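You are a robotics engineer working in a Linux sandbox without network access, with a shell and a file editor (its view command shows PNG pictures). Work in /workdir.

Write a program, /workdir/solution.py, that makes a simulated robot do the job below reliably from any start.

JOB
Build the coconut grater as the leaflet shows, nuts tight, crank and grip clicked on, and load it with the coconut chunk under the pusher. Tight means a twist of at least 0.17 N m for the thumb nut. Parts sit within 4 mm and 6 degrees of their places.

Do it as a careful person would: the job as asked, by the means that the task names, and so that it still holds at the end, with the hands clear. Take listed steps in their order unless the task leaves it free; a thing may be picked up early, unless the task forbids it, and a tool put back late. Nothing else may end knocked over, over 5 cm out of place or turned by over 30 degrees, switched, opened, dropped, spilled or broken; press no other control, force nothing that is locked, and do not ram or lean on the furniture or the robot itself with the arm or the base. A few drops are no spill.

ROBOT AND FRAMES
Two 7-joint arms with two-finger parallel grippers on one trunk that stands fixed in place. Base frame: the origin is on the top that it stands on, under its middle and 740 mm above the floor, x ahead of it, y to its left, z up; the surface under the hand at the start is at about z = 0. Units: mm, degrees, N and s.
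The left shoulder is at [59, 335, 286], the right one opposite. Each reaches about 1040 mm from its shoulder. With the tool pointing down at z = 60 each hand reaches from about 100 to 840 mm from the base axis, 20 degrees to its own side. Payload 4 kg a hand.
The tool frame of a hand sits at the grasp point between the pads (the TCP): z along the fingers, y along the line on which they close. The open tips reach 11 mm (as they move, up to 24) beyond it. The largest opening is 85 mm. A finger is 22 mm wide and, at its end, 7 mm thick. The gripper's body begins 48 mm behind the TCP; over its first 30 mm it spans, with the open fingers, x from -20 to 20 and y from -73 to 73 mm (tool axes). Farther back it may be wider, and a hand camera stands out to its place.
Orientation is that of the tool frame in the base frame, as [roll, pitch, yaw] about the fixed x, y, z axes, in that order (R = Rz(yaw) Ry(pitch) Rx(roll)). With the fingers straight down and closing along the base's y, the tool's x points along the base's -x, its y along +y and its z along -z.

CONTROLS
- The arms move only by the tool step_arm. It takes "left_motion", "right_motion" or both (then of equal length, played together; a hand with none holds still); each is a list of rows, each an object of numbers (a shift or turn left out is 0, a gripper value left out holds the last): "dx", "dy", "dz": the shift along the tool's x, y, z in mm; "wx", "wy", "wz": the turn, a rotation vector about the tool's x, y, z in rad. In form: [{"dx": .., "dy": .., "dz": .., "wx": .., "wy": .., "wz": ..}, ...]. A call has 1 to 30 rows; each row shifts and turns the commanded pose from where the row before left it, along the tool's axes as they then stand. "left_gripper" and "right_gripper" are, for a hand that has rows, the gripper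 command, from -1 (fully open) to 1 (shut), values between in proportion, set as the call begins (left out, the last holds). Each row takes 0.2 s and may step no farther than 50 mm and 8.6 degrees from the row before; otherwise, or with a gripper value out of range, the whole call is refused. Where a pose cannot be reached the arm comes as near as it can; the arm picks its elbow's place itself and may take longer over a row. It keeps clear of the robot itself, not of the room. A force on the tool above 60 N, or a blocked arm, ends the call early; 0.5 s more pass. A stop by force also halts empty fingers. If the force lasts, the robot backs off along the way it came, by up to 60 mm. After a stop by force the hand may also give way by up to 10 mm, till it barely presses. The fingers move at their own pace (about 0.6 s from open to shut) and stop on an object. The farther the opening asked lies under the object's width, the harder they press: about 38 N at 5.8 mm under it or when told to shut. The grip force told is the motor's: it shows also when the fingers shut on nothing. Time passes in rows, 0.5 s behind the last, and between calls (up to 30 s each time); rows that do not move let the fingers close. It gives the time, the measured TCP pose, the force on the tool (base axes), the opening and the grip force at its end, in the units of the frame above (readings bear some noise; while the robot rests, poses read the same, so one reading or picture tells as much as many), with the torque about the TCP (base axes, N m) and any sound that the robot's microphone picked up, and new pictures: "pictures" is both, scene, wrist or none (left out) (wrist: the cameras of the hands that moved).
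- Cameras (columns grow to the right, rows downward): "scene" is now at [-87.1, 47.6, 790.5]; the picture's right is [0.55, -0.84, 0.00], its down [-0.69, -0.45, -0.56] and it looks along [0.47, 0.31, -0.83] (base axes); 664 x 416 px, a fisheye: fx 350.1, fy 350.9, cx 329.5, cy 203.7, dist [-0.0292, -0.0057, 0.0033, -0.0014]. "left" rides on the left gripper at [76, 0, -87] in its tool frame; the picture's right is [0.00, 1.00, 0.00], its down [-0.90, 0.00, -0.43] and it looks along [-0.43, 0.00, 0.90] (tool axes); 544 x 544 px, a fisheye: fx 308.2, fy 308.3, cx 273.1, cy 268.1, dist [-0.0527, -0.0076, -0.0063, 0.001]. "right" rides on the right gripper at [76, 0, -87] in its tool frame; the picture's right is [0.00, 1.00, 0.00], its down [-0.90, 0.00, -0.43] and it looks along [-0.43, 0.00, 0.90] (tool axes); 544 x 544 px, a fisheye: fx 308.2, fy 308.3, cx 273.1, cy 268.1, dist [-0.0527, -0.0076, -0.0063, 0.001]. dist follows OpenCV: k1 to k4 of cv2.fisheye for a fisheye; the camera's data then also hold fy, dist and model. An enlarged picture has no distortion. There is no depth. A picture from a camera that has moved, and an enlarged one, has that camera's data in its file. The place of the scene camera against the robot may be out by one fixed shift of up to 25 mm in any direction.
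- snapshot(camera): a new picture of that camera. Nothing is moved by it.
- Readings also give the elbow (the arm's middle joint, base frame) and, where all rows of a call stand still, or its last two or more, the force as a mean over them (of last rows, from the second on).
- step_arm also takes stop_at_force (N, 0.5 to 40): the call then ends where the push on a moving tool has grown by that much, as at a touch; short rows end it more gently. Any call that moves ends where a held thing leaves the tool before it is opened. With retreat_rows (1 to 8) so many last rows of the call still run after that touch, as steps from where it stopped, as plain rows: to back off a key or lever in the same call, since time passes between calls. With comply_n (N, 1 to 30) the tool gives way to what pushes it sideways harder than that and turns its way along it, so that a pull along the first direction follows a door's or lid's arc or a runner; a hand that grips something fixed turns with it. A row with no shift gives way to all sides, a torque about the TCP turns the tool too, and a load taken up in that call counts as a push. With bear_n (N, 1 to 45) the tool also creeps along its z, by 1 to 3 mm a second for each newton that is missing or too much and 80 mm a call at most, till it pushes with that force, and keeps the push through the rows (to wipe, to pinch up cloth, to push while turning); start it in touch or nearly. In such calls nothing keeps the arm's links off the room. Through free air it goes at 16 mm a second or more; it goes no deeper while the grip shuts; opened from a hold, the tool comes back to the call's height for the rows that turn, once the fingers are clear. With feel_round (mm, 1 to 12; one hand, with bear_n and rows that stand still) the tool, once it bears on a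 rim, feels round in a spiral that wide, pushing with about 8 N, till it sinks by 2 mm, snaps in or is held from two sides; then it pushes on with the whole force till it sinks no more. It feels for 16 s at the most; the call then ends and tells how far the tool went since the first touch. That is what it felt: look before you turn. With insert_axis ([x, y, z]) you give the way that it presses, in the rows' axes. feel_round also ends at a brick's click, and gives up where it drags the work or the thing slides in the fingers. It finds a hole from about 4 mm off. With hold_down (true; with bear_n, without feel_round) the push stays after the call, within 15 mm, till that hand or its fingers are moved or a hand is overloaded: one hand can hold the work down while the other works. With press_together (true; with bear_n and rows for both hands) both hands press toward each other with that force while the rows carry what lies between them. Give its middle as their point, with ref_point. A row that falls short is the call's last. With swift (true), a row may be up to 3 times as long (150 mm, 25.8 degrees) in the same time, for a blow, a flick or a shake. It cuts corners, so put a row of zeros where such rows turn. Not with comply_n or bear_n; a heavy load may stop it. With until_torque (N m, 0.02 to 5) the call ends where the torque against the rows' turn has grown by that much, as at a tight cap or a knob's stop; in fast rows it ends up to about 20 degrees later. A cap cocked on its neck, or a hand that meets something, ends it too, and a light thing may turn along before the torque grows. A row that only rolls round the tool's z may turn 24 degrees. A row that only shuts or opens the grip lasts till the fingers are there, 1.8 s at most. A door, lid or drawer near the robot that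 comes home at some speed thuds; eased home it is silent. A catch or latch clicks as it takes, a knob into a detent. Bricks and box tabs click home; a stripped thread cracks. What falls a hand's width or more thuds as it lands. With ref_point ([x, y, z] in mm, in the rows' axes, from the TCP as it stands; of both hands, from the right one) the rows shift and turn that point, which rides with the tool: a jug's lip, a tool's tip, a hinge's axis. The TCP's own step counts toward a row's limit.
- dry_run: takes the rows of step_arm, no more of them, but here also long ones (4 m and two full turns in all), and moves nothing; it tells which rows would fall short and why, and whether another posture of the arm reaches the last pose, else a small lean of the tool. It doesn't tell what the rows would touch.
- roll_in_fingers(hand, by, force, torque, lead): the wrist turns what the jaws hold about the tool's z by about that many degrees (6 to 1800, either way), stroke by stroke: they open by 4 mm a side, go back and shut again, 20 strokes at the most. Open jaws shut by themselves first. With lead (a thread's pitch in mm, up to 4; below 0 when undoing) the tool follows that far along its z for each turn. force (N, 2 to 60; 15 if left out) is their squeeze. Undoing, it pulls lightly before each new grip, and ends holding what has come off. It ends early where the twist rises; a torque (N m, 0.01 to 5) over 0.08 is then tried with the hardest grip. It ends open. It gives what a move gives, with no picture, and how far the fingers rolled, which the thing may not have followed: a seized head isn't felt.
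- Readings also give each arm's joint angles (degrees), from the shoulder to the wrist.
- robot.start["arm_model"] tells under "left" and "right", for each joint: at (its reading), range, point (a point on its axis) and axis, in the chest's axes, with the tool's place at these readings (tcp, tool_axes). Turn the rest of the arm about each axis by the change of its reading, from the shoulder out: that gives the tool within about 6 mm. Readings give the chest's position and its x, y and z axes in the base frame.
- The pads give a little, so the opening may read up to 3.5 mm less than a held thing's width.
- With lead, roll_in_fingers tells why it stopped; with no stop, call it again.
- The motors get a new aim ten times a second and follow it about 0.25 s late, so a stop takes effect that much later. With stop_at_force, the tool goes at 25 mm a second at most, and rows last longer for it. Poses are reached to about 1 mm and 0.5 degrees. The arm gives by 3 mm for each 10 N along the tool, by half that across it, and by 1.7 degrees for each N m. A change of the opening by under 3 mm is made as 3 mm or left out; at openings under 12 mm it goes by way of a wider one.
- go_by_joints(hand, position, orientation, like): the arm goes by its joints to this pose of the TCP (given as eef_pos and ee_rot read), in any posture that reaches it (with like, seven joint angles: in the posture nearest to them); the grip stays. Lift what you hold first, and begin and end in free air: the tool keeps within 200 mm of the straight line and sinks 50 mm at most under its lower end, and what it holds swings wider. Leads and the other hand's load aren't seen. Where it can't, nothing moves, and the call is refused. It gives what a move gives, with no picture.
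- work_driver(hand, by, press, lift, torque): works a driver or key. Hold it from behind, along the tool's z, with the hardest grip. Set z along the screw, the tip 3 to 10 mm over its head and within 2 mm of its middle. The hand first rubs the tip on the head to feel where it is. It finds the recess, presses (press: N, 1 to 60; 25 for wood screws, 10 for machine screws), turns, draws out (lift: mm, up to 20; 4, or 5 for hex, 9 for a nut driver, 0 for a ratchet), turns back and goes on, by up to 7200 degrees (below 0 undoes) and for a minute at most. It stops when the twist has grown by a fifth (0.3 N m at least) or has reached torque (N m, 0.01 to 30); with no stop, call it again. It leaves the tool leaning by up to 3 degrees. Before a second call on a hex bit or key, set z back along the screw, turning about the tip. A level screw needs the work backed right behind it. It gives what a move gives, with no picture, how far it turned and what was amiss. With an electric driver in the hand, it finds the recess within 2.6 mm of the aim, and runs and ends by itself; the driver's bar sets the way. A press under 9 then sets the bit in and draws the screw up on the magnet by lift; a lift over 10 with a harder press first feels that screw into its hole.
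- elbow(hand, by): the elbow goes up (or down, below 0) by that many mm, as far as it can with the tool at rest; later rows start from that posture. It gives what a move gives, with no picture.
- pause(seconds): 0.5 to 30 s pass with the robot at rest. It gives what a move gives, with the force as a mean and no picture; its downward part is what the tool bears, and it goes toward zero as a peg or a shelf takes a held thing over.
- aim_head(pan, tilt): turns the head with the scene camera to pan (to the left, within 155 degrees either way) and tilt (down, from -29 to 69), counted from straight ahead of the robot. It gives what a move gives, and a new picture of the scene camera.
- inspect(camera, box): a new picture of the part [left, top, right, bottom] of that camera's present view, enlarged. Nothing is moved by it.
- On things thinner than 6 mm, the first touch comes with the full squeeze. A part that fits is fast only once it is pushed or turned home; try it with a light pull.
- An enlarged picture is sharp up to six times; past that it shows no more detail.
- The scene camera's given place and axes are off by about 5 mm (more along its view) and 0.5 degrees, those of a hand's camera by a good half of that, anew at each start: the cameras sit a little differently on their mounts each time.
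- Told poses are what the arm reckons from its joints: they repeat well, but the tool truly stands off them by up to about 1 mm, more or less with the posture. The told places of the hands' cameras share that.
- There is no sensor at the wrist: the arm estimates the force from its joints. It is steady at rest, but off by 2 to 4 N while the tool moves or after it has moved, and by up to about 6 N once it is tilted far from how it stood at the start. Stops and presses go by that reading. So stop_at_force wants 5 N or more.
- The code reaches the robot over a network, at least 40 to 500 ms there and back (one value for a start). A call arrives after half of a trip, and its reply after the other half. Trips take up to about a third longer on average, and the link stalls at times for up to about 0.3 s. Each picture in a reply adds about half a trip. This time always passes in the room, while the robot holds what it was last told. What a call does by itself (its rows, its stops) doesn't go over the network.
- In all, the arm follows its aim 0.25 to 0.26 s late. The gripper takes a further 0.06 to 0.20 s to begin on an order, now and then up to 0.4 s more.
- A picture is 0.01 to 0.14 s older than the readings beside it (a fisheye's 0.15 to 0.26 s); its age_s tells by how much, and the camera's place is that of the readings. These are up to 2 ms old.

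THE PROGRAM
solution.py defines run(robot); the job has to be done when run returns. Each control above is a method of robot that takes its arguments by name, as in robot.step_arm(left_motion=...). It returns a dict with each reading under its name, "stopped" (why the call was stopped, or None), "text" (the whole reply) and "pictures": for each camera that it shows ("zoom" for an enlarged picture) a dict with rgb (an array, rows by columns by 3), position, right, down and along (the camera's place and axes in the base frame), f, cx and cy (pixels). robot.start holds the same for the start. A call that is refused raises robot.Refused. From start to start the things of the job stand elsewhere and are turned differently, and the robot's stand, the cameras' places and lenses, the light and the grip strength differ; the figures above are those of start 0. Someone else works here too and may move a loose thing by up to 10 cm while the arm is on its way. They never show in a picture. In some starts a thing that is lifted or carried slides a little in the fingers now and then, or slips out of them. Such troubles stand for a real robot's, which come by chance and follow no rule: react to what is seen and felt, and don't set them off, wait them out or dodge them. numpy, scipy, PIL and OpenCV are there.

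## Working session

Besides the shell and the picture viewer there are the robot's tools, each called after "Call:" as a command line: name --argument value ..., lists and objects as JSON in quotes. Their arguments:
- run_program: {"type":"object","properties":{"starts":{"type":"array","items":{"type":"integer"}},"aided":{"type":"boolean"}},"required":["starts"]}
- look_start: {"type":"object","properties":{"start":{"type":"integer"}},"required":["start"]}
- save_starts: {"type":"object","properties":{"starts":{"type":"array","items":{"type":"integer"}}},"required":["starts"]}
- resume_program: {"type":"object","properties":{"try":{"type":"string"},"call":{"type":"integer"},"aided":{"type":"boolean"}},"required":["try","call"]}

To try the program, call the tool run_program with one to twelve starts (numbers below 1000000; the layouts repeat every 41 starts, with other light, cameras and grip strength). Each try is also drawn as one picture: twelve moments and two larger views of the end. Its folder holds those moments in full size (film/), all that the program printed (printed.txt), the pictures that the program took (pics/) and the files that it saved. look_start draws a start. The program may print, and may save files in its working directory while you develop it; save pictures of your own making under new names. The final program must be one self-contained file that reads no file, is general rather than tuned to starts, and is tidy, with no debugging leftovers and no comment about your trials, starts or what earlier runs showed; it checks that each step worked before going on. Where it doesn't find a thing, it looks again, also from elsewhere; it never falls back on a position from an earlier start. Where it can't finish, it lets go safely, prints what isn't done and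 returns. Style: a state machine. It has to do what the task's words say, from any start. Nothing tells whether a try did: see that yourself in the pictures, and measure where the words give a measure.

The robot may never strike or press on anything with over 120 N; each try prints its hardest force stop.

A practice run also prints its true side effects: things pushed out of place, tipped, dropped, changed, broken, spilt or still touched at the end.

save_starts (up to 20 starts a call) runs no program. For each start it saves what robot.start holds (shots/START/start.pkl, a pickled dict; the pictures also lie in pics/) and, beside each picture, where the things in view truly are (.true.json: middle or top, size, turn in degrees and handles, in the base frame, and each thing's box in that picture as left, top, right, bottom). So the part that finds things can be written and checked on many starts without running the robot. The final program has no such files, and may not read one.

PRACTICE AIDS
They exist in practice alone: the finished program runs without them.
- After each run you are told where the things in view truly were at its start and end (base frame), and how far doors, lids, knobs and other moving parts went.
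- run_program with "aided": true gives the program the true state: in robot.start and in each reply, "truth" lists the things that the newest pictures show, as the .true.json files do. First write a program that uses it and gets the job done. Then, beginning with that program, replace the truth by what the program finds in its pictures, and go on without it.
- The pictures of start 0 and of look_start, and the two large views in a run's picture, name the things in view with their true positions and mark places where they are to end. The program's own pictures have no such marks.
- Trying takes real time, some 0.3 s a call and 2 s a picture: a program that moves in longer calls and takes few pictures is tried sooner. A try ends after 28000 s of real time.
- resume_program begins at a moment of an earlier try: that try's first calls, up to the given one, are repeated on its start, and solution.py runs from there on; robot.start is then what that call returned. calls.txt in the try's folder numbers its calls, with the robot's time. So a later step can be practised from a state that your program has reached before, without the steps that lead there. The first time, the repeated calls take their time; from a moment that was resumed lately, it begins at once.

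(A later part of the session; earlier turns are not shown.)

```bash
cd /workdir && head -c 29000 src/k_job.py
```

```text
# ----------------------------------------------------------------------------
# The job, as a state machine.
# ----------------------------------------------------------------------------

class State(Enum):
    START = auto()
    SURVEY = auto()
    SEARCH = auto()
    STUDY = auto()
    CHOOSE = auto()
    APPROACH = auto()
    GRASP = auto()
    SHIFT_BASE = auto()
    LIFT = auto()
    CARRY = auto()
    SET_DOWN = auto()
    STEADY = auto()
    ALIGN = auto()
    INSERT = auto()
    SCREW = auto()
    CLICK = auto()
    RELEASE = auto()
    VERIFY = auto()
    GO_TO_CRANK = auto()
    TURN_CRANK = auto()
    RECOVER = auto()
    FINISH = auto()
    DONE = auto()


class Job:
    MOST_MISHAPS = 30
    NUT_TORQUE = 0.24

    def __init__(self, robot):
        self.scene = Scene()
        self.body = Body(robot, self.scene)
        self.scout = Scout(self.body, self.scene)
        self.link, self.arms = self.body.link, self.body.arms
        self.part = self.plan = self.home = self.base_goal = self.helper = None
        self.plans = []
        self.mishaps = self.turnings = 0

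    def run(self, state=State.START):
        while state is not State.DONE:
            try:
                state = getattr(self, state.name.lower())()
            except Exception as mishap:
                print(f'{state.name.lower()}: {mishap}')
                self.mishaps += 1
                excess = self.mishaps - self.MOST_MISHAPS
                state = State.RECOVER if excess < 4 else State.FINISH if excess < 7 else State.DONE
        left = [part.kind.label for part in self.scene.parts if not part.fitted]
        print('Not done: ' + ', '.join(left) if left else 'The grater is built and loaded.')

    @property
    def arm(self):
        return self.plan.arm

    # ----- What the states share -----

    def sight(self, view, part, guess, spread, laden=False):
        """Looks for a part near a guess, if laden with all that is fitted on it; tells how well it matches."""
        group, kind = (self.scene.group(part), self.scene.appearance(part)) if laden else ([part], part.kind)
        frame = guess if part.fitted and part.host else None
        found, score = locate([self.scene.screened(view, *group)], kind.shape, guess, spread, frame)
        if score > 0.55 * part.kind.par:
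            self.scene.move(part, found)
        return score / part.kind.par

    def sight_seated(self, view, part, slack=0.0):
        """Looks for a fitted part within its play on its seat; the crank may also stand at another angle."""
        spread = (*np.maximum(part.play[:5], slack), 0 if part.kind.turned else max(part.play[5], slack))
        if part.swings and not self.sight_swing(view, part):
            return 0.0
        return self.sight(view, part, part.target @ turn(Z, part.swung if part.swings else 0), spread, True)

    def sight_swing(self, view, crank):
        """Looks for the crank's handle at every angle that it may have; tells whether one of them stands out."""
        shape = self.scene.appearance(crank).shape.about(self.scene.grip.peg_middle, 38)
        view = self.scene.screened(view, *self.scene.group(crank))
        tried = [locate([view], shape, T, (0.8, 0.8, 1.2, 0, 0, 4), T, seeds=1) for T in crank.swing_range()]
        found, score = max(tried, key=lambda entry: entry[1])
        clear = score > max(0.45, *(other + 0.1 for T, other in tried if gap(T, found)[1] > 18))
        if clear:
            self.scene.move(crank, found)
        return clear

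    def sight_peg(self, arm, part):
        """Looks closely at the peg that the part goes onto, and sets the host by it; tells how well it matches."""
        host = part.host
        view = arm.look(apply(host.pose, part.peg_middle + part.peg * np.array([X, -X, Y, -Y, Z, -Z])))
        freedom = ((0.6, 0.6, 1.2, 0, 0, 2), host.pose) if host.swings else ((1.5, 1.5, 0.4, 0, 0, 0), None)
        found, score = locate([self.scene.screened(view, host)], host.kind.shape.about(part.peg_middle, part.peg), host.pose, *freedom)
        if score > 0.5:
            self.scene.move(host, found)
        return score

    def sight_hold(self, view):
        """Finds how the part lies in the fingers; tells whether that is still near enough to the grasp meant."""
        part, arm = self.part, self.arm
        if not self.holding():
            raise Mishap(f'the {part.kind.label} has left the fingers')
        part.pose = arm.tool @ part.held
        view = self.scene.screened(view, part)
        pinch = arm.tool @ shift(0, 0, tip_reach(arm.width) - 8)
        found, score = locate([view], part.kind.shape, part.pose, (1.5, 0.7, 1, 1, 2, 1), pinch)
        if score < 0.85 * part.kind.par:
            slid, better = locate([view], part.kind.shape, part.pose, (6, 0.7, 7, 1, 17, 1), pinch, seeds=6)
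            found = slid if better > score + 0.08 else found
        part.pose, part.held = found, inverse(arm.tool) @ found
        arm.load = cover(part.kind.solids, part.held)
        distance, angle = gap(pinch, found @ self.plan.grasp.tool @ inverse(arm.tool) @ pinch)
        return distance < 4.5 and angle < 9

    def holding(self):
        return self.arm.width > max(self.plan.grasp.width - 4, 2) and self.arm.reading('grip_force') > 5

    def let_go(self):
        """Opens the fingers where they are and draws them back."""
        arm, tool = self.arm, self.arm.tool
        arm.follow(paced(arm.aim, tool, 4) + [tool])
        arm.set_jaws(self.plan.grasp.opening)
        self.part.held, arm.load, arm.way_out = None, np.zeros((0, 4)), [tool @ LOOK]
        arm.glide(tool @ shift(0, 0, -30), stride=10)
        arm.glide(tool @ LOOK)
        arm.way_out = []

    def let_go_of_chute(self):
        if self.helper:
            arm, grasp, self.helper = self.helper.arm, self.helper.grasp, None
            tool = self.scene.hood.ideal @ grasp.tool
            if gap(arm.tool, tool)[0] < 15:
                arm.follow(paced(arm.aim, tool, 4) + [tool])
            arm.set_jaws(grasp.opening)
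            arm.back_out()

    def lead_round(self):
        """Leads the crank's handle round to where it hangs, and on by as much as a stiff crank lags behind."""
        arm, crank, offsets = self.arm, self.scene.grip.host, handle_arc(self.scene.grip)
        arc = [moved(arm.aim, offset - offsets[0]) for offset in offsets]
        rows = [T for A, B in zip(arc, arc[1:]) for T in paced(A, B, 4.5)]
        if not arm.follow(rows + rows[-1:], stop_at_force=35) and self.holding():
            onward = unit(offsets[-1] - offsets[-2])
            beyond = moved(arm.aim, onward * np.clip(-arm.force @ onward - 1.5, 0, 10))
            arm.follow(paced(arm.aim, beyond, 3) + [beyond])
            self.scene.move(crank, crank.pose @ turn(Z, -crank.swung))

    def lose(self, part):
        part.lost, self.scout.sightings = True, []

    def fail(self, what):
        self.part.failures.append((self.arm.side, self.plan.grasp))
        raise Mishap(f'the {self.part.kind.label} {what}')

    # ----- Finding the parts -----

    def start(self):
        """Parks the arms, finds how their cameras sit, and from them the table's edges."""
        ys = [arm.tool[1, 3] for arm in self.arms]
        self.scene.furnish(np.linspace(min(-425, ys[1] - 90), max(442, ys[0] + 90), 6), np.full(6, 490.0))
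        if not self.body.park_both():
            raise Mishap('the arms find no way to their rests')
        for arm in self.arms:
            if arm.width < OPEN - 2:
                arm.set_jaws(OPEN)
            if not (arm.calibrate() or arm.calibrate()):
                print(f'the {arm.side} camera is used as told')
        self.scene.furnish(*table_edges([self.scout.overview(arm) for arm in self.arms]))
        return State.SURVEY

    def survey(self):
        """Looks over the whole table for the parts, and for how high everything else stands."""
        overviews = [self.scout.look_over(target, 470, Z) for target in self.scene.lookouts]
        if sum(overview is not None for overview in overviews) < 5:
            raise Mishap('the table cannot be looked over')
        self.scene.heights = heights([overview for overview in overviews if overview], self.scene.area)
        self.scout.assign()
        return State.CHOOSE

    def search(self):
        """Looks for a missing part: where it was last, on the plate, then all over the table, from above and aslant."""
        scene, scout = self.scene, self.scout
        part = next(part for part in scene.parts if part.lost)
        slants = [Z, apply(turn(X, 30), Z), apply(turn(X, -30), Z)]
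        places, first = scene.lookouts, []
        if part.pose is not None:
            last = np.append(part.middle[:2], 20)
            places = sorted(places, key=lambda place: np.linalg.norm(place - last))
            first = [partial(scout.look_over, last, 420, slant, True) for slant in slants[:2]]
        looks = [partial(scout.look_over, place, 430, slant, part.pose is not None or slant is not Z)
                 for slant in slants for place in places]
        if first and scene.base.known:
            sides = [partial(scout.look_over_plate, scene.base.pose[:3, :3] @ (0.3, side, 1.4)) for side in (-1, 1)]
            looks = sides + looks if np.linalg.norm(last - scene.base.middle) < 230 else looks + sides
        for look in first + looks:
            if scout.assign():
                return State.CHOOSE
            look()
        return State.CHOOSE if scout.assign() else State.FINISH

    def study(self):
        doubtful = [part for part in self.scene.parts if part.doubtful]
        part = min(doubtful, key=lambda p: min(np.linalg.norm(arm.tool[:3, 3] - p.middle) + 200 * arm.resting for arm in self.arms))
        if not self.scout.study(part):
            self.scene.decoys.append(Sighting(part.kind, part.pose))
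            part.lost = True
            self.scene.sort_clutter()
        part.doubtful, part.rivals = False, []
        return State.CHOOSE

    # ----- Fetching -----

    def errands(self):
        """The parts that might be fetched next, the most pressing first."""
        scene, due = self.scene, self.scene.due
        if due is scene.parts[1] and not scene.base.checked:
            self.base_goal = better_base(scene, self.arms) if scene.base.moves < 2 else None
            scene.base.checked = True
        if self.base_goal is not None:
            yield from in_the_way(scene, self.base_goal)
            yield scene.base
            self.base_goal = None
        for part in scene.parts:
            if not part.fitted and part is not due and not part.checked and cornered(scene, part, self.arms):
                yield part
        yield due
        yield from blockers(scene, due, self.arms)

    def choose(self):
        if any(part.doubtful for part in self.scene.parts):
            return State.STUDY
        if any(part.lost for part in self.scene.parts):
            return State.SEARCH
        grip = self.scene.grip
        askew, tries = (4, 4) if grip.fitted else (10, 2)
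        if grip.host.fitted and abs(grip.host.swung) > askew and self.turnings < tries:
            return State.GO_TO_CRANK
        for part in self.errands() if self.scene.due else ():
            self.plans = Planner(self.scene, part, self.arms).fetch_plans()
            if self.plans:
                self.part = part
                return State.APPROACH
        return State.FINISH

    def approach(self):
        for self.plan in self.plans:
            if self.body.reach(self.arm, self.plan.first):
                return State.GRASP
            self.part.failures.append((self.arm.side, self.plan.grasp))
        raise Mishap(f'there is no way to the {self.part.kind.label}')

    def grasp(self):
        """Closes in on the part in two steps, looking before each, and grips it."""
        part, arm, grasp = self.part, self.arm, self.plan.grasp
        arm.set_jaws(grasp.opening)
        arm.way_out = [arm.tool]
        for slack, least in ((4, 0.66), (1.2, 0.55)):
            if self.sight(arm.look(part.corners()), part, part.pose, on_table(part.kind, part.pose, slack, 1.3 * slack)) < least:
                self.lose(part)
                self.fail('is not where it was')
            tool = part.pose @ self.plan.turned @ grasp.tool
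            if slack > 2:
                arm.glide(tool @ shift(0, 0, -45))
        if arm.feel(tool, 10) and gap(arm.tool, tool)[0] > 2:
            self.lose(part)
            self.fail('or something beside it met the fingers')
        arm.set_jaws(grasp.width - 3 if part.kind.delicate else 0)
        if not self.holding():
            arm.follow([arm.aim] * 2)
        if not self.holding() or arm.width > grasp.width + 4:
            self.lose(part)
            self.fail('is not between the fingers')
        if part is self.scene.base:
            return State.SHIFT_BASE
        arm.way_out = [drawn_out(part, arm.aim)]
        part.pose = part.pose @ self.plan.turned
        part.held = inverse(arm.tool) @ part.pose
        arm.load = cover(part.kind.solids, part.held)
        return State.LIFT

    def shift_base(self):
        """Slides the base a little, to where there is room for the crank."""
        base, arm = self.part, self.arm
        goal = self.base_goal @ inverse(base.pose) @ arm.aim
        arm.follow(paced(arm.aim, moved(arm.aim, 3 * Z), 2) + paced(moved(arm.aim, 3 * Z), moved(goal, 3 * Z), 4) + [goal] * 2)
        self.scene.move(base, self.base_goal)
        self.base_goal, base.doubtful = None, True
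        base.moves += 1
        self.let_go()
        for part in self.scene.parts:
            part.checked = False
        return State.CHOOSE

    def lift(self):
        top = self.arm.way_out[0]
        self.arm.glide(between(self.arm.aim, top, [0.2])[0], stride=8)
        self.arm.glide(top)
        self.arm.way_out = []
        return State.CARRY

    def carry(self):
        """Takes the part over its seat, or over a free spot if it has to be gripped anew."""
        part, arm, grasp = self.part, self.arm, self.plan.grasp
        firm = self.sight_hold(arm.look(part.corners(arm.tool @ part.held)))
        fitting = grasp.fitting and firm and part.misses < 4 and self.scene.base.known and self.mishaps < self.MOST_MISHAPS
        for plan in Planner(self.scene, part, self.arms).carry_plans(arm, replace(grasp, tool=inverse(part.held), fitting=fitting)):
            if self.body.reach(arm, plan.first):
                self.plan = replace(plan, grasp=grasp)
                return State.SET_DOWN if plan.spot is not None else State.STEADY if plan.helper else State.ALIGN
        raise Mishap(f'there is no way to carry the {part.kind.label}')

    def set_down(self):
        part, arm = self.part, self.arm
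        before = part.held
        self.sight_hold(arm.look(part.corners(arm.tool @ part.held)))
        if gap(before, part.held)[1] > 8:
            return State.CARRY
        spot = self.plan.spot @ self.plan.turned
        tool = spot @ inverse(part.held)
        arm.way_out = [arm.tool]
        arm.glide(moved(tool, 25 * Z))
        arm.feel(moved(tool, -2 * Z), 7, 3.5)
        part.pose, part.checked, part.misses = spot, False, 0
        part.moves += 1
        self.let_go()
        if self.sight(arm.look(part.corners()), part, spot, on_table(part.kind, spot, 6, 10)) < 0.66:
            self.lose(part)
        return State.CHOOSE if self.mishaps < self.MOST_MISHAPS and part.moves < 10 else State.FINISH

    # ----- Fitting -----

    def steady(self):
        """The other hand grips the chute, which squares the grater's head, and bears down on it."""
        plan, base = self.plan.helper, self.scene.base
        arm = plan.arm
        if not self.body.travel(arm, plan.first):
            self.fail('leaves the other hand no way to the chute')
        arm.set_jaws(plan.grasp.opening)
        self.sight_base(arm)
        tool = self.scene.hood.ideal @ plan.grasp.tool
        self.helper, arm.way_out = plan, [arm.tool]
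        arm.glide(tool @ shift(0, 0, -45))
        if arm.feel(tool, 10) and gap(arm.tool, tool)[0] > 4:
            raise Mishap('the fingers met the chute')
        arm.set_jaws(0)
        if abs(arm.width - plan.grasp.width) > 4:
            raise Mishap('the chute is not between the fingers')
        arm.follow([moved(tool, -depth * Z) for depth in (2, 4, 6, 8, 8)])
        return State.TURN_CRANK if self.part.fitted else State.ALIGN

    def sight_base(self, arm):
        """Checks that the grater stands where it did, and follows it if it has slid; tells how well it matches."""
        base = self.scene.base
        view = arm.look(base.corners())
        merit = self.sight(view, base, base.pose, base.play)
        if merit < 0.55 and self.sight(view, base, base.pose, (12, 12, 0, 0, 0, 6), True) > 0.55:
            merit = self.sight(view, base, base.pose, base.play)
        return merit

    def align(self):
        """Finds how the part lies in the fingers and, from there or from close by, where its seat is."""
        part, arm, host, other = self.part, self.arm, self.part.host, self.body.other(self.arm)
        held, target, hover = part.held, part.target, arm.aim
        if not self.sight_hold(arm.look(part.corners(arm.tool @ held))) or gap(held, part.held)[1] > 5:
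            self.let_go_of_chute()
            return State.CARRY
        merits = [1.0 if self.helper else self.sight_base(arm)]
        if part.peg:
            arm.way_out = [hover]
            arm.glide(peek(arm, part, self.scene.around() + self.scene.built() + arm_solids(other, other.joints)))
            part.pose = arm.tool @ part.held
        view = arm.look(np.concatenate([host.extent(), part.corners(part.target)]))
        merits += [self.sight_seated(view, p) for p in host.lineage[1:]]
        merits.append(self.sight(view, host, host.pose, (0.7, 0.7, 0.3, 0.3, 0.3, 0 if host.kind.turned else 0.7)))
        if part.peg:
            self.sight_peg(arm, part)
            arm.glide(hover)
        if max(merits) < 0.55:
            self.lose(self.scene.base)
            raise Mishap('the grater is not where it was')
        if gap(target, part.target)[0] > 15:
            raise Mishap(f'the {host.kind.label} has moved')
        return State.INSERT

    def insert(self):
        """Feels the part into its seat; after a miss it aims a little to one side."""
        part, arm, way, base = self.part, self.arm, self.part.inward, self.scene.base
        aside = swing(Z, way)[:3, :3] @ level(137.5 * len(part.failures)) * (1.2 if part.misses > 1 else 0)
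        self.home = moved(part.target @ self.plan.turned @ inverse(part.held), aside)
        if part.fastening == 'screws':
            self.home = self.home @ part.held @ turn(Z, STROKE) @ inverse(part.held)
        hover, before, end, _ = fit_path(part, self.home)
        arm.way_out = [hover]
        arm.glide(before)
        arm.way_out = [before, hover]
        if part.host is base:
            stood, part.pose = base.pose, arm.tool @ part.held
            if self.sight_base(arm) < 0.45 or gap(stood, base.pose)[0] > 8:
                raise Mishap('the base has moved')
        self.link.heard = ''
        near, beyond = moved(end, -3 * way), moved(end, (0 if part.fastening == 'drops' else 4) * way)
        arm.follow(paced(before, near, 2.5 if part.fastening == 'screws' else 3.5) + paced(near, beyond, 1.2), stop_at_force=8)
        short = (end - arm.tool)[:3, 3] @ way
        if not self.holding() or short > {'screws': 8, 'clicks': 6}.get(part.fastening, 5):
            part.misses += 1
            self.fail(f'stopped {short:.0f} mm short of its seat')
        if part.fastening == 'rests' and short > 0:
            arm.follow(paced(arm.aim, moved(arm.aim, (short + 0.5) * way), 1.5))
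        return {'screws': State.SCREW, 'clicks': State.CLICK}.get(part.fastening, State.RELEASE)

    def screw(self):
        """Runs the nut down in light strokes that slip when it is snug, then tightens it to a measured twist."""
        part, arm, opening = self.part, self.arm, self.plan.grasp.width + 8
        height = (self.home - arm.tool)[:3, 3] @ part.inward
        square = moved(part.target @ self.plan.turned @ self.plan.grasp.tool, -part.inward * (height - 1.5))

        def at(*shares):
            return [square @ turn(Z, STROKE * share) for share in shares]

        arm.follow(paced(arm.aim, *at(-1), 2) + at(-1, -2 / 3, -1 / 3, 0, 1 / 3, 2 / 3, 1))
        for strokes in (43, 8, 8, 16):
            for _ in range(strokes):
                arm.follow(between(arm.aim, *at(-1), (0, 1 / 3, 2 / 3, 1)), opening)
                arm.follow(at(-1, -1 / 3, 1 / 3, 1), self.plan.grasp.width - 2.5)
            arm.follow(at(1, 1 / 3, -1 / 3, -1, -1), opening)
            reply = self.link.call('roll_in_fingers', hand=arm.side, by=1.7 * STROKE, torque=self.NUT_TORQUE, lead=1)
            arm.aim = arm.tool
            tight = 'rose to the torque' in reply['text']
            if tight:
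                break
        arm.glide(*at(0))
        if not tight:
            self.let_go()
            part.pose = moved(part.target, -part.inward * height)
            self.fail('does not get tight')
        return State.RELEASE

    def click(self):
        """Pushes harder step by step until the part snaps on; the grip then leads the crank to where it hangs."""
        part, arm, way = self.part, self.arm, self.part.inward
        start = arm.aim
        for depth in np.arange(2.5, 46, 2.5):
            spent = -arm.force @ way > 52 or (arm.tool - self.home)[:3, 3] @ way > 13
            if 'snap' in self.link.heard or spent or arm.follow([moved(start, way * depth)] * 3):
                break
        arm.follow(paced(arm.aim, self.home, 4) + [self.home] * 2)
        if 'snap' not in self.link.heard and not arm.feel(moved(self.home, -9 * way), 8, 2):
            part.misses += 2
            self.fail('does not click on')
        if part.host.swings and 1.5 < abs(part.host.swung) < 15:
            self.lead_round()
        return State.RELEASE

    def release(self):
        self.part.pose = self.part.target @ (self.plan.turned if self.part.swings else np.eye(4))
        self.let_go()
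        self.part.fitted = True
        self.let_go_of_chute()
        return State.VERIFY

    def seated(self, view):
        """Tells whether the picture shows the part on its seat."""
        part = self.part
        for p in part.host.lineage[1:]:
            self.sight_seated(view, p)
        return self.sight_seated(view, part, 1.5) > 0.6 and gap(part.pose, part.target)[0] < 3.5

    def verify(self):
        part, arm = self.part, self.arm
        for slant in (None, Z, part.host.pose[:3, :3] @ unit((1, 1, 1.5)), part.host.pose[:3, :3] @ unit((1, -1, 1.5))):
            arm = arm if slant is None else self.body.see(part.middle, 290, [slant])
            if arm and self.seated(arm.look(np.concatenate([part.extent(), part.host.extent()]))):
                return State.CHOOSE
        part.fitted = False
        self.lose(part)
        self.fail('is not on its seat')

    def go_to_crank(self):
        self.part = self.scene.grip.host
        self.turnings += 1
        for self.plan in Planner(self.scene, self.part, self.arms).swing_plans():
            if self.body.reach(self.arm, self.plan.first):
                return State.STEADY
        return State.CHOOSE

    def turn_crank(self):
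        """Takes the crank by its handle and leads it round till it hangs."""
        grip, crank, arm, grasp = self.scene.grip, self.part, self.arm, self.plan.grasp
        swung = crank.swung
        arm.set_jaws(grasp.opening)
        if self.seated(arm.look(np.concatenate([crank.extent(), crank.host.extent()]))) and abs(crank.swung - swung) < 10:
            tool = pose(grip.target[:3, 3], grip.ideal[:3, :3]) @ self.plan.turned @ grasp.tool
            arm.way_out = [arm.tool]
            arm.glide(tool @ shift(0, 0, -40))
            arm.feel(tool, 10)
            arm.set_jaws(grasp.width - 4)
            if self.holding():
                self.lead_round()
            self.let_go()
            self.seated(arm.look(np.concatenate([crank.extent(), crank.host.extent()])))
        self.let_go_of_chute()
        return State.CHOOSE

    # ----- Mishaps, and the end -----

    def recover(self):
        """Gets the hands clear, and goes on with what is still held or else with a fresh look."""
        part = self.part
        for arm in self.arms:
            arm.aim = arm.tool
        if self.scene.heights is None:
            return State.START if self.mishaps < 3 else State.FINISH
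        if part and part.held is not None and not self.holding():
            part.pose = moved(self.arm.tool @ part.held, -(self.arm.tool[2, 3] - 20) * Z)
            part.held, self.arm.load = None, np.zeros((0, 4))
            self.lose(part)
        if self.plan:
            if part.held is None:
                self.arm.set_jaws(self.plan.grasp.opening)
            if not self.arm.back_out() and part.held is not None:
                self.part.pose = self.arm.tool @ part.held
                self.let_go()
            self.let_go_of_chute()
        if part and part.held is not None:
            return State.CARRY
        return State.CHOOSE if self.mishaps < self.MOST_MISHAPS else State.FINISH

    def finish(self):
        """Lowers what is still held till it touches down, lets go of everything and parks the arms."""
        self.let_go_of_chute()
        if self.part and self.part.held is not None:
            self.arm.feel(moved(self.arm.tool, -self.arm.tool[2, 3] * Z), 7)
            self.let_go()
        self.body.park_both()
        return State.DONE


def run(robot):
    Job(robot).run()
```

```bash
cd /workdir && tail -c +29001 src/k_job.py
```

```text
(no output)
```

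```bash
cd /workdir && cat src/i_choice.py
```

```text
# ----------------------------------------------------------------------------
# Choosing which hand takes a part how, and whether it is set down on the way.
# ----------------------------------------------------------------------------

LOOK = shift(0, 0, -105)
HOVER = shift(-20, 0, -65)
LEAD_IN = 9.0
STROKE = 30.0
PAD_CORNERS = Shape(pads(24)).corners
CHUTE_GRASPS = grasps((0, 0, 62), -Z, Y, 41.5, 14, (-30, -45, -15), spare=20, best_tilt=-30)
CRANK_PIN_GRASPS = grasps((0, 0, 17), -Y, X, 8, 8.5, (15, 30, 45), spare=20, best_tilt=30, side_cost=1.5)

CRAMPED = 12.0
SET_DOWN_PRICE = 6.0
FAILURE_PRICE = 4.0


@dataclass
class Plan:
    """A hand, its grasp, which of the part's like sides it is used on, and the postures at the path's ends.

    spot: the pose in which the part is to be set down. helper: the plan for the other hand to steady the grater.
    """
    arm: Arm
    grasp: Grasp
    turned: np.ndarray
    first: np.ndarray
    last: np.ndarray
    price: float
    spot: np.ndarray = None
    helper: 'Plan' = None


@dataclass
class Ways:
    """Paths of the tool, each for one place of the part, one of its like sides and one of the grasps."""
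    grasps: list
    paths: np.ndarray
    place: np.ndarray
    turned: np.ndarray
    grasp: np.ndarray
    prices: np.ndarray = None

    def priced(self, part, carrying, around, built, spare=(0, -6)):
        """Prices the paths by the room that they leave the hand, and its load between the keys carrying.

        spare: the least room that the hand and the load must keep from the things around.
        """
        self.prices = np.full(len(self.paths), np.inf)
        for k in np.unique(self.grasp):
            grasp, live = self.grasps[k], np.flatnonzero(self.grasp == k)
            hand, load = hand_spheres(grasp.opening), cover(part.kind.solids, inverse(grasp.tool))
            live = live[above_table(self.paths[live], np.concatenate([hand, hand_spheres(grasp.width)])) > 0.3]
            self.prices[live] = grasp.cost / 2
            for spheres, keys, solids, least, wanted in ((hand, slice(None), around, spare[0], 20),
                                                         (hand, slice(None), built, 0, 5),
                                                         (load, carrying, around, spare[1], 10)):
                live = live[np.isfinite(self.prices[live])]
                if len(live):
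                    room = room_for(self.paths[live, keys], spheres, solids)
                    self.prices[live] += 2 * crowding(room - least, wanted - least)
        return self


class Options:
    """The postures in which an arm can follow ways."""

    def __init__(self, arm, ways, solids, helper=None):
        found = postures(arm, ways.paths, ways.prices, solids, 5000)
        self.arm, self.ways, self.helper = arm, ways, helper
        self.path, self.first, self.last, self.price = found.path, found.first, found.last, found.price
        self.place, self.grasp = ways.place[self.path], ways.grasp[self.path]

    def cheapest(self, places=1):
        """The least price for each place and grasp."""
        table = np.full((places, len(self.ways.grasps)), np.inf)
        np.minimum.at(table, (self.place, self.grasp), self.price)
        return table

    def plans(self, onward=0.0, spots=None):
        """The best few plans from where the arm is, at most two for a path."""
        totals = self.price + onward + effort(self.arm.joints[None], self.first)[0]
        chosen = []
        for k in np.argsort(totals)[:200]:
            if np.isfinite(totals[k]) and len(chosen) < 8 and (self.path[chosen] == self.path[k]).sum() < 2:
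                chosen.append(k)
        return [Plan(self.arm, self.ways.grasps[self.grasp[k]], self.ways.turned[self.path[k]], self.first[k], self.last[k],
                     totals[k], None if spots is None else spots[self.place[k]], self.helper) for k in chosen]


def lifted(tool):
    return moved(tool, max(70, 210 - tool[2, 3]) * Z)


def drawn_out(part, tool):
    """Where the tool goes once it has the part: up, or back out of the seat if the part is stuck on its way in."""
    off = part.pose[:3, 3] - part.target[:3, 3] if part.host is not None and part.host.fitted else 1000 * Z
    if np.linalg.norm(np.cross(off, part.way if part.host is None else part.inward)) < 6 and np.linalg.norm(off) < part.travel:
        return moved(tool, -part.inward * (part.travel + LEAD_IN))
    return lifted(tool)


def table_ways(scene, part, grasps, places=None):
    """Paths that take the part from where it lies, or from other places; backward, they put it there."""
    turns = np.array(part.kind.symmetries)
    tools = (part.pose[None] if places is None else places)[:, None, None] @ turns[:, None] @ np.array([g.tool for g in grasps])
    place, side, grasp = np.nonzero((tools[..., 2, 2] < -0.25) & (np.abs(tools[..., 2, 1]) < 0.45))
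    paths = [(T @ LOOK, T, drawn_out(part, T) if places is None else lifted(T)) for T in tools[place, side, grasp]]
    ways = Ways(grasps, np.reshape(paths, (-1, 3, 4, 4)), place, turns[side], grasp)
    return ways.priced(part, slice(1, 3), scene.around(part), scene.built(part))


def fit_path(part, home):
    """The tool's poses for a fitting: hovering, about to enter, letting go, drawn back."""
    before = moved(home, -part.inward * (part.travel + LEAD_IN))
    if part.fastening == 'drops':
        mouth = apply(part.host.pose, part.host.kind.shape.high * Z)[2]
        home = moved(home, max(mouth + 3 - apply(home, PAD_CORNERS)[:, 2].min(), 0) * Z)
    return before @ HOVER, before, home, home @ LOOK


def fit_ways(scene, part, grasps, beside):
    turns = np.array(part.turns or part.kind.symmetries)
    homes = part.target @ turns[:, None] @ np.array([g.tool for g in grasps])
    side, grasp = np.nonzero((homes[..., 2, 2] < 0.1) & [g.fitting for g in grasps])
    paths = np.reshape([fit_path(part, home) for home in homes[side, grasp]], (-1, 4, 4, 4))
    ways = Ways(grasps, paths, np.zeros(len(paths), int), turns[side], grasp)
    ways.priced(part, slice(0, 3), scene.around(part) + beside, scene.built(part), (4, 4))
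    if part.fastening == 'screws':
        ways.paths = np.concatenate([paths, paths[:, 2:3] @ turn(Z, STROKE), paths[:, 2:3] @ turn(Z, -STROKE)], 1)
    return ways


def steady_plans(scene, part, arm):
    """Ways to hold the grater by its chute, leaning away from the crank."""
    hood = scene.hood
    paths = np.array([(hood.ideal @ g.tool @ LOOK, hood.ideal @ g.tool) for g in CHUTE_GRASPS])
    count = len(paths)
    ways = Ways(CHUTE_GRASPS, paths, np.zeros(count, int), np.tile(np.eye(4), (count, 1, 1)), np.arange(count))
    ways.priced(hood, slice(0, 2), scene.around(part), Solids())
    return Options(arm, ways, scene.around(part) + scene.built(part)).plans()


def handle_arc(grip):
    """How far the crank's handle is from where it hangs, at steps on its way there."""
    crank = grip.host
    places = [(crank.pose @ turn(Z, -angle) @ grip.seat)[:3, 3] for angle in np.linspace(0, crank.swung, 7)]
    return np.array(places) - places[-1]


def swing_ways(scene, beside):
    """Paths that take the crank by its handle and lead it round, the hand not turning, till it hangs."""
    grip, crank = scene.grip, scene.grip.host
    grasps = [g for g in grip.kind.grasps if g.fitting] if grip.fitted else CRANK_PIN_GRASPS
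    turns = np.array(grip.kind.symmetries)
    tools = grip.ideal @ turns[:, None] @ np.array([g.tool for g in grasps])
    side, grasp = np.nonzero(tools[..., 2, 2] < 0.1)
    arcs = [[moved(T, offset) for offset in handle_arc(grip)] for T in tools[side, grasp]]
    paths = np.array([(arc[0] @ LOOK, *arc[::2], arc[-1] @ LOOK) for arc in arcs])
    ways = Ways(grasps, paths, np.zeros(len(paths), int), turns[side], grasp)
    built = scene.built(crank).add(crank.pose, crank.kind.solids[:1])
    return ways.priced(grip, slice(1, 5), scene.around() + beside, built, (4, 0))


def free_places(scene, part):
    """Poses in which the part could lie on free patches of the table."""
    cells = GRID[::6, ::6][(scene.area & (GRID[..., 0] > 60))[::6, ::6]]
    solids = scene.around(part) + scene.workspace() + Solids(balls=[np.append(scene.due.middle, 90)] * (part is not scene.due))
    room = solids.clearance(cells[:, None] + np.array([10, 60, 150])[:, None] * Z, np.zeros(3), 200) - part.kind.shape.radius
    merit = np.where(room > 10, np.minimum(room, 85) - 0.06 * np.linalg.norm(cells - (340, 0, 0), axis=1), -np.inf)
    places = []
    for _ in range(3):
        if np.isfinite(merit.max()):
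            cell = cells[merit.argmax()]
            merit[np.linalg.norm(cells - cell, axis=1) < 160] = -np.inf
            for rest in part.kind.rests:
                period = 360 / len(part.kind.symmetries) if abs(rest[2, 2]) > 0.99 else 360
                places += [pose(cell) @ turn(Z, yaw) @ rest for yaw in np.arange(0, period, 45)]
    return np.reshape(places, (-1, 4, 4))


class Planner:
    """Finds the ways to handle one part."""

    def __init__(self, scene, part, arms):
        self.scene, self.part, self.arms = scene, part, arms
        self.due = part is scene.due
        self.later = scene.ahead(part)

    def other(self, arm):
        return self.arms[arm is self.arms[0]]

    def options(self, arm, ways):
        other = self.other(arm)
        return Options(arm, ways, self.scene.around(self.part) + self.scene.built(self.part) + arm_solids(other, other.rest))

    def at_grater(self, scene, arm, make_ways, steadied):
        """The options for work on the grater, on ways made to pass the other hand, which steadies it if that is asked."""
        part, other = scene.parts[self.scene.parts.index(self.part)], self.other(arm)
        helpers = steady_plans(scene, part, other)[::2] if steadied else [None]
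        tried = []
        for helper in helpers or [None]:
            beside = arm_solids(other, other.rest, *((helper.first, helper.last) if helper else ()))
            ways = make_ways(beside)
            ways.prices += helper.price / 2 if helper else 0.0 if helpers else np.inf
            tried.append(Options(arm, ways, scene.around(part) + scene.built(part) + beside, helper))
            if tried[-1].cheapest().min() < CRAMPED / 2:
                break
        return min(tried, key=lambda options: options.cheapest().min())

    def fittings(self, arm, grasps):
        """The options for fitting the part when it is due."""
        part = self.later.parts[self.scene.parts.index(self.part)]
        return self.at_grater(self.later, arm, partial(fit_ways, self.later, part, grasps), part.fastening == 'clicks')

    def swing_plans(self):
        """Ways to lead the crank round, the best first."""
        plans = [plan for arm in self.arms for plan in self.at_grater(self.scene, arm, partial(swing_ways, self.scene), True).plans()]
        return sorted(plans, key=lambda plan: plan.price + plan.arm.resting)

    def penalties(self, arm):
        """For each grasp, a price for the times that it has failed with this arm."""
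        return np.array([FAILURE_PRICE * sum(side == arm.side and g is grasp for side, g in self.part.failures)
                         for grasp in self.part.kind.grasps])

    def stops(self):
        """Poses to set the part down in, the price of going on from each, and the prices of each arm and grasp there."""
        grasps, places = self.part.kind.grasps, free_places(self.scene, self.part)
        ways = table_ways(self.scene, self.part, grasps, places)
        there = np.array([self.options(arm, ways).cheapest(len(places)) for arm in self.arms])
        fitting = np.array([self.fittings(arm, grasps).cheapest() + self.penalties(arm) for arm in self.arms])
        fitting = fitting if self.due else np.minimum(fitting, 40)
        onward = SET_DOWN_PRICE + (there + fitting).min((0, 2))
        again = (there + onward[:, None]).min(1, keepdims=True, initial=np.inf)
        return places, SET_DOWN_PRICE + (there + np.minimum(fitting, again)).min((0, 2)), there

    def fetchings(self):
        ways = table_ways(self.scene, self.part, self.part.kind.grasps)
        return [self.options(arm, ways) for arm in self.arms]

    def fetch_price(self):
        return min(options.cheapest().min() for options in self.fetchings())

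    def fetch_plans(self):
        """Ways to fetch the part from which the job can go on, the best first."""
        fetchings, plans = self.fetchings(), []
        for fetch in fetchings:
            fetch.price += self.penalties(fetch.arm)[fetch.grasp] + (0.0 if self.other(fetch.arm).resting else 0.7)
            if self.part is self.scene.base:
                plans += fetch.plans()
            elif self.due and len(fetch.path):
                fitting, onward = self.fittings(fetch.arm, self.part.kind.grasps), np.full(len(fetch.path), np.inf)
                for k in np.intersect1d(fetch.grasp, fitting.grasp):
                    a, b = fetch.grasp == k, fitting.grasp == k
                    onward[a] = (effort(fetch.last[a], fitting.first[b]) + fitting.price[b]).min(1)
                plans += fetch.plans(onward)
        cramped = min((plan.price for plan in plans), default=np.inf) > CRAMPED
        if cramped and not self.part.fitted and any(len(fetch.path) for fetch in fetchings):
            _, onward, there = self.stops()
            for fetch, prices in zip(fetchings, there):
                plans += fetch.plans((prices + onward[:, None]).min(0, initial=np.inf)[fetch.grasp])
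        return sorted(plans, key=lambda plan: plan.price)

    def carry_plans(self, arm, grasp):
        """Ways to fit or set down the part that the arm holds, the best first."""
        plans = self.fittings(arm, [grasp]).plans() if self.due and grasp.fitting else []
        if not plans or plans[0].price > CRAMPED / 2 + SET_DOWN_PRICE:
            places, onward, _ = self.stops()
            for fall in (0, 7, 15):
                ways = table_ways(self.scene, self.part, [grasp], shift(0, 0, fall) @ places)
                ways.paths = ways.paths[:, ::-1]
                putting = self.options(arm, ways)
                plans += putting.plans(np.minimum(onward, 100)[putting.place], places)
                if plans:
                    break
        return sorted(plans, key=lambda plan: plan.price)


def building_price(scene, arms, base):
    """The price of the hardest sideways fitting with the base at that pose, were no loose part in the way."""
    scene = scene.ahead(scene.base)
    scene.move(scene.base, base)
    for part in scene.parts[1:]:
        part.pose = None
    worst = 0.0
    for part in scene.parts[:0:-1]:
        if abs((part.host.ideal[:3, :3] @ part.way)[2]) < 0.5 and np.isfinite(worst):
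            planner = Planner(scene, part, arms)
            worst = max(worst, min(planner.fittings(arm, part.kind.grasps).cheapest().min() for arm in arms))
    return worst


def better_base(scene, arms):
    """A pose close by for the base, if the grater can hardly be built where it stands."""
    base = scene.base
    best, least = None, building_price(scene, arms, base.pose) - SET_DOWN_PRICE
    if least < CRAMPED - SET_DOWN_PRICE:
        return None
    poses = np.array([moved(base.pose @ turn(Z, yaw), reach * level(way)) for yaw in (0, 12, -12, 24, -24)
                      for reach, way in [(0, 0)] + [(r, w) for r in (20, 40) for w in range(0, 360, 45)]])
    fixed = scene.furniture + scene.clutter
    sides = np.array([(40, -140, 40, 0), (200, 0, 80, 0), (230, 0, 200, 0)])
    room = sum(fixed.clearance(placed(point[None], poses), np.zeros(1), 90) for point in sides)
    paths = np.stack([np.tile(base.pose, (len(poses), 1, 1)), poses], 1)
    plate = cover(base.kind.solids[:1], np.eye(4))
    room -= np.where(room_for(paths, plate, fixed) > 2, 0, np.inf) + 25 * (room_for(paths, plate, scene.around()) < 2)
    for T in poses[np.argsort(-room)[:8]]:
        price = building_price(scene, arms, T)
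        if price < least:
            best, least = T, price
    return best


def in_the_way(scene, goal):
    """The loose parts that the base would run into on its way to that pose."""
    path, plate = np.array([[scene.base.pose, goal]]), cover(scene.base.kind.solids[:1], np.eye(4))
    return [part for part in scene.parts if not part.fitted and room_for(path, plate, scene.solids(lambda p: p is part))[0] < 2]


def cornered(scene, part, arms):
    """Tells whether the grater, as it grows, will shut in a part that is still easy to take."""
    later = scene.ahead(part)
    then = Planner(later, later.parts[scene.parts.index(part)], arms).fetch_price()
    part.checked = then < CRAMPED or part.moves >= 2
    return not part.checked and Planner(scene, part, arms).fetch_price() + SET_DOWN_PRICE < then


def blockers(scene, part, arms):
    """The loose parts that stand near a part or its seat: first those whose removal alone makes way."""
    def distance(other):
        return min(np.linalg.norm((other.middle - point)[:2]) for point in (part.middle, part.target[:3, 3] - 60 * part.inward))

    near = sorted((p for p in scene.parts if not p.fitted and p is not part and p.moves < 3 and distance(p) < 200), key=distance)
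    for other in near:
        trial = scene.ahead(part)
        trial.parts[scene.parts.index(other)].pose = None
        if Planner(trial, trial.due, arms).fetch_plans():
            yield other
    yield from (other for other in near if not other.moves)
```

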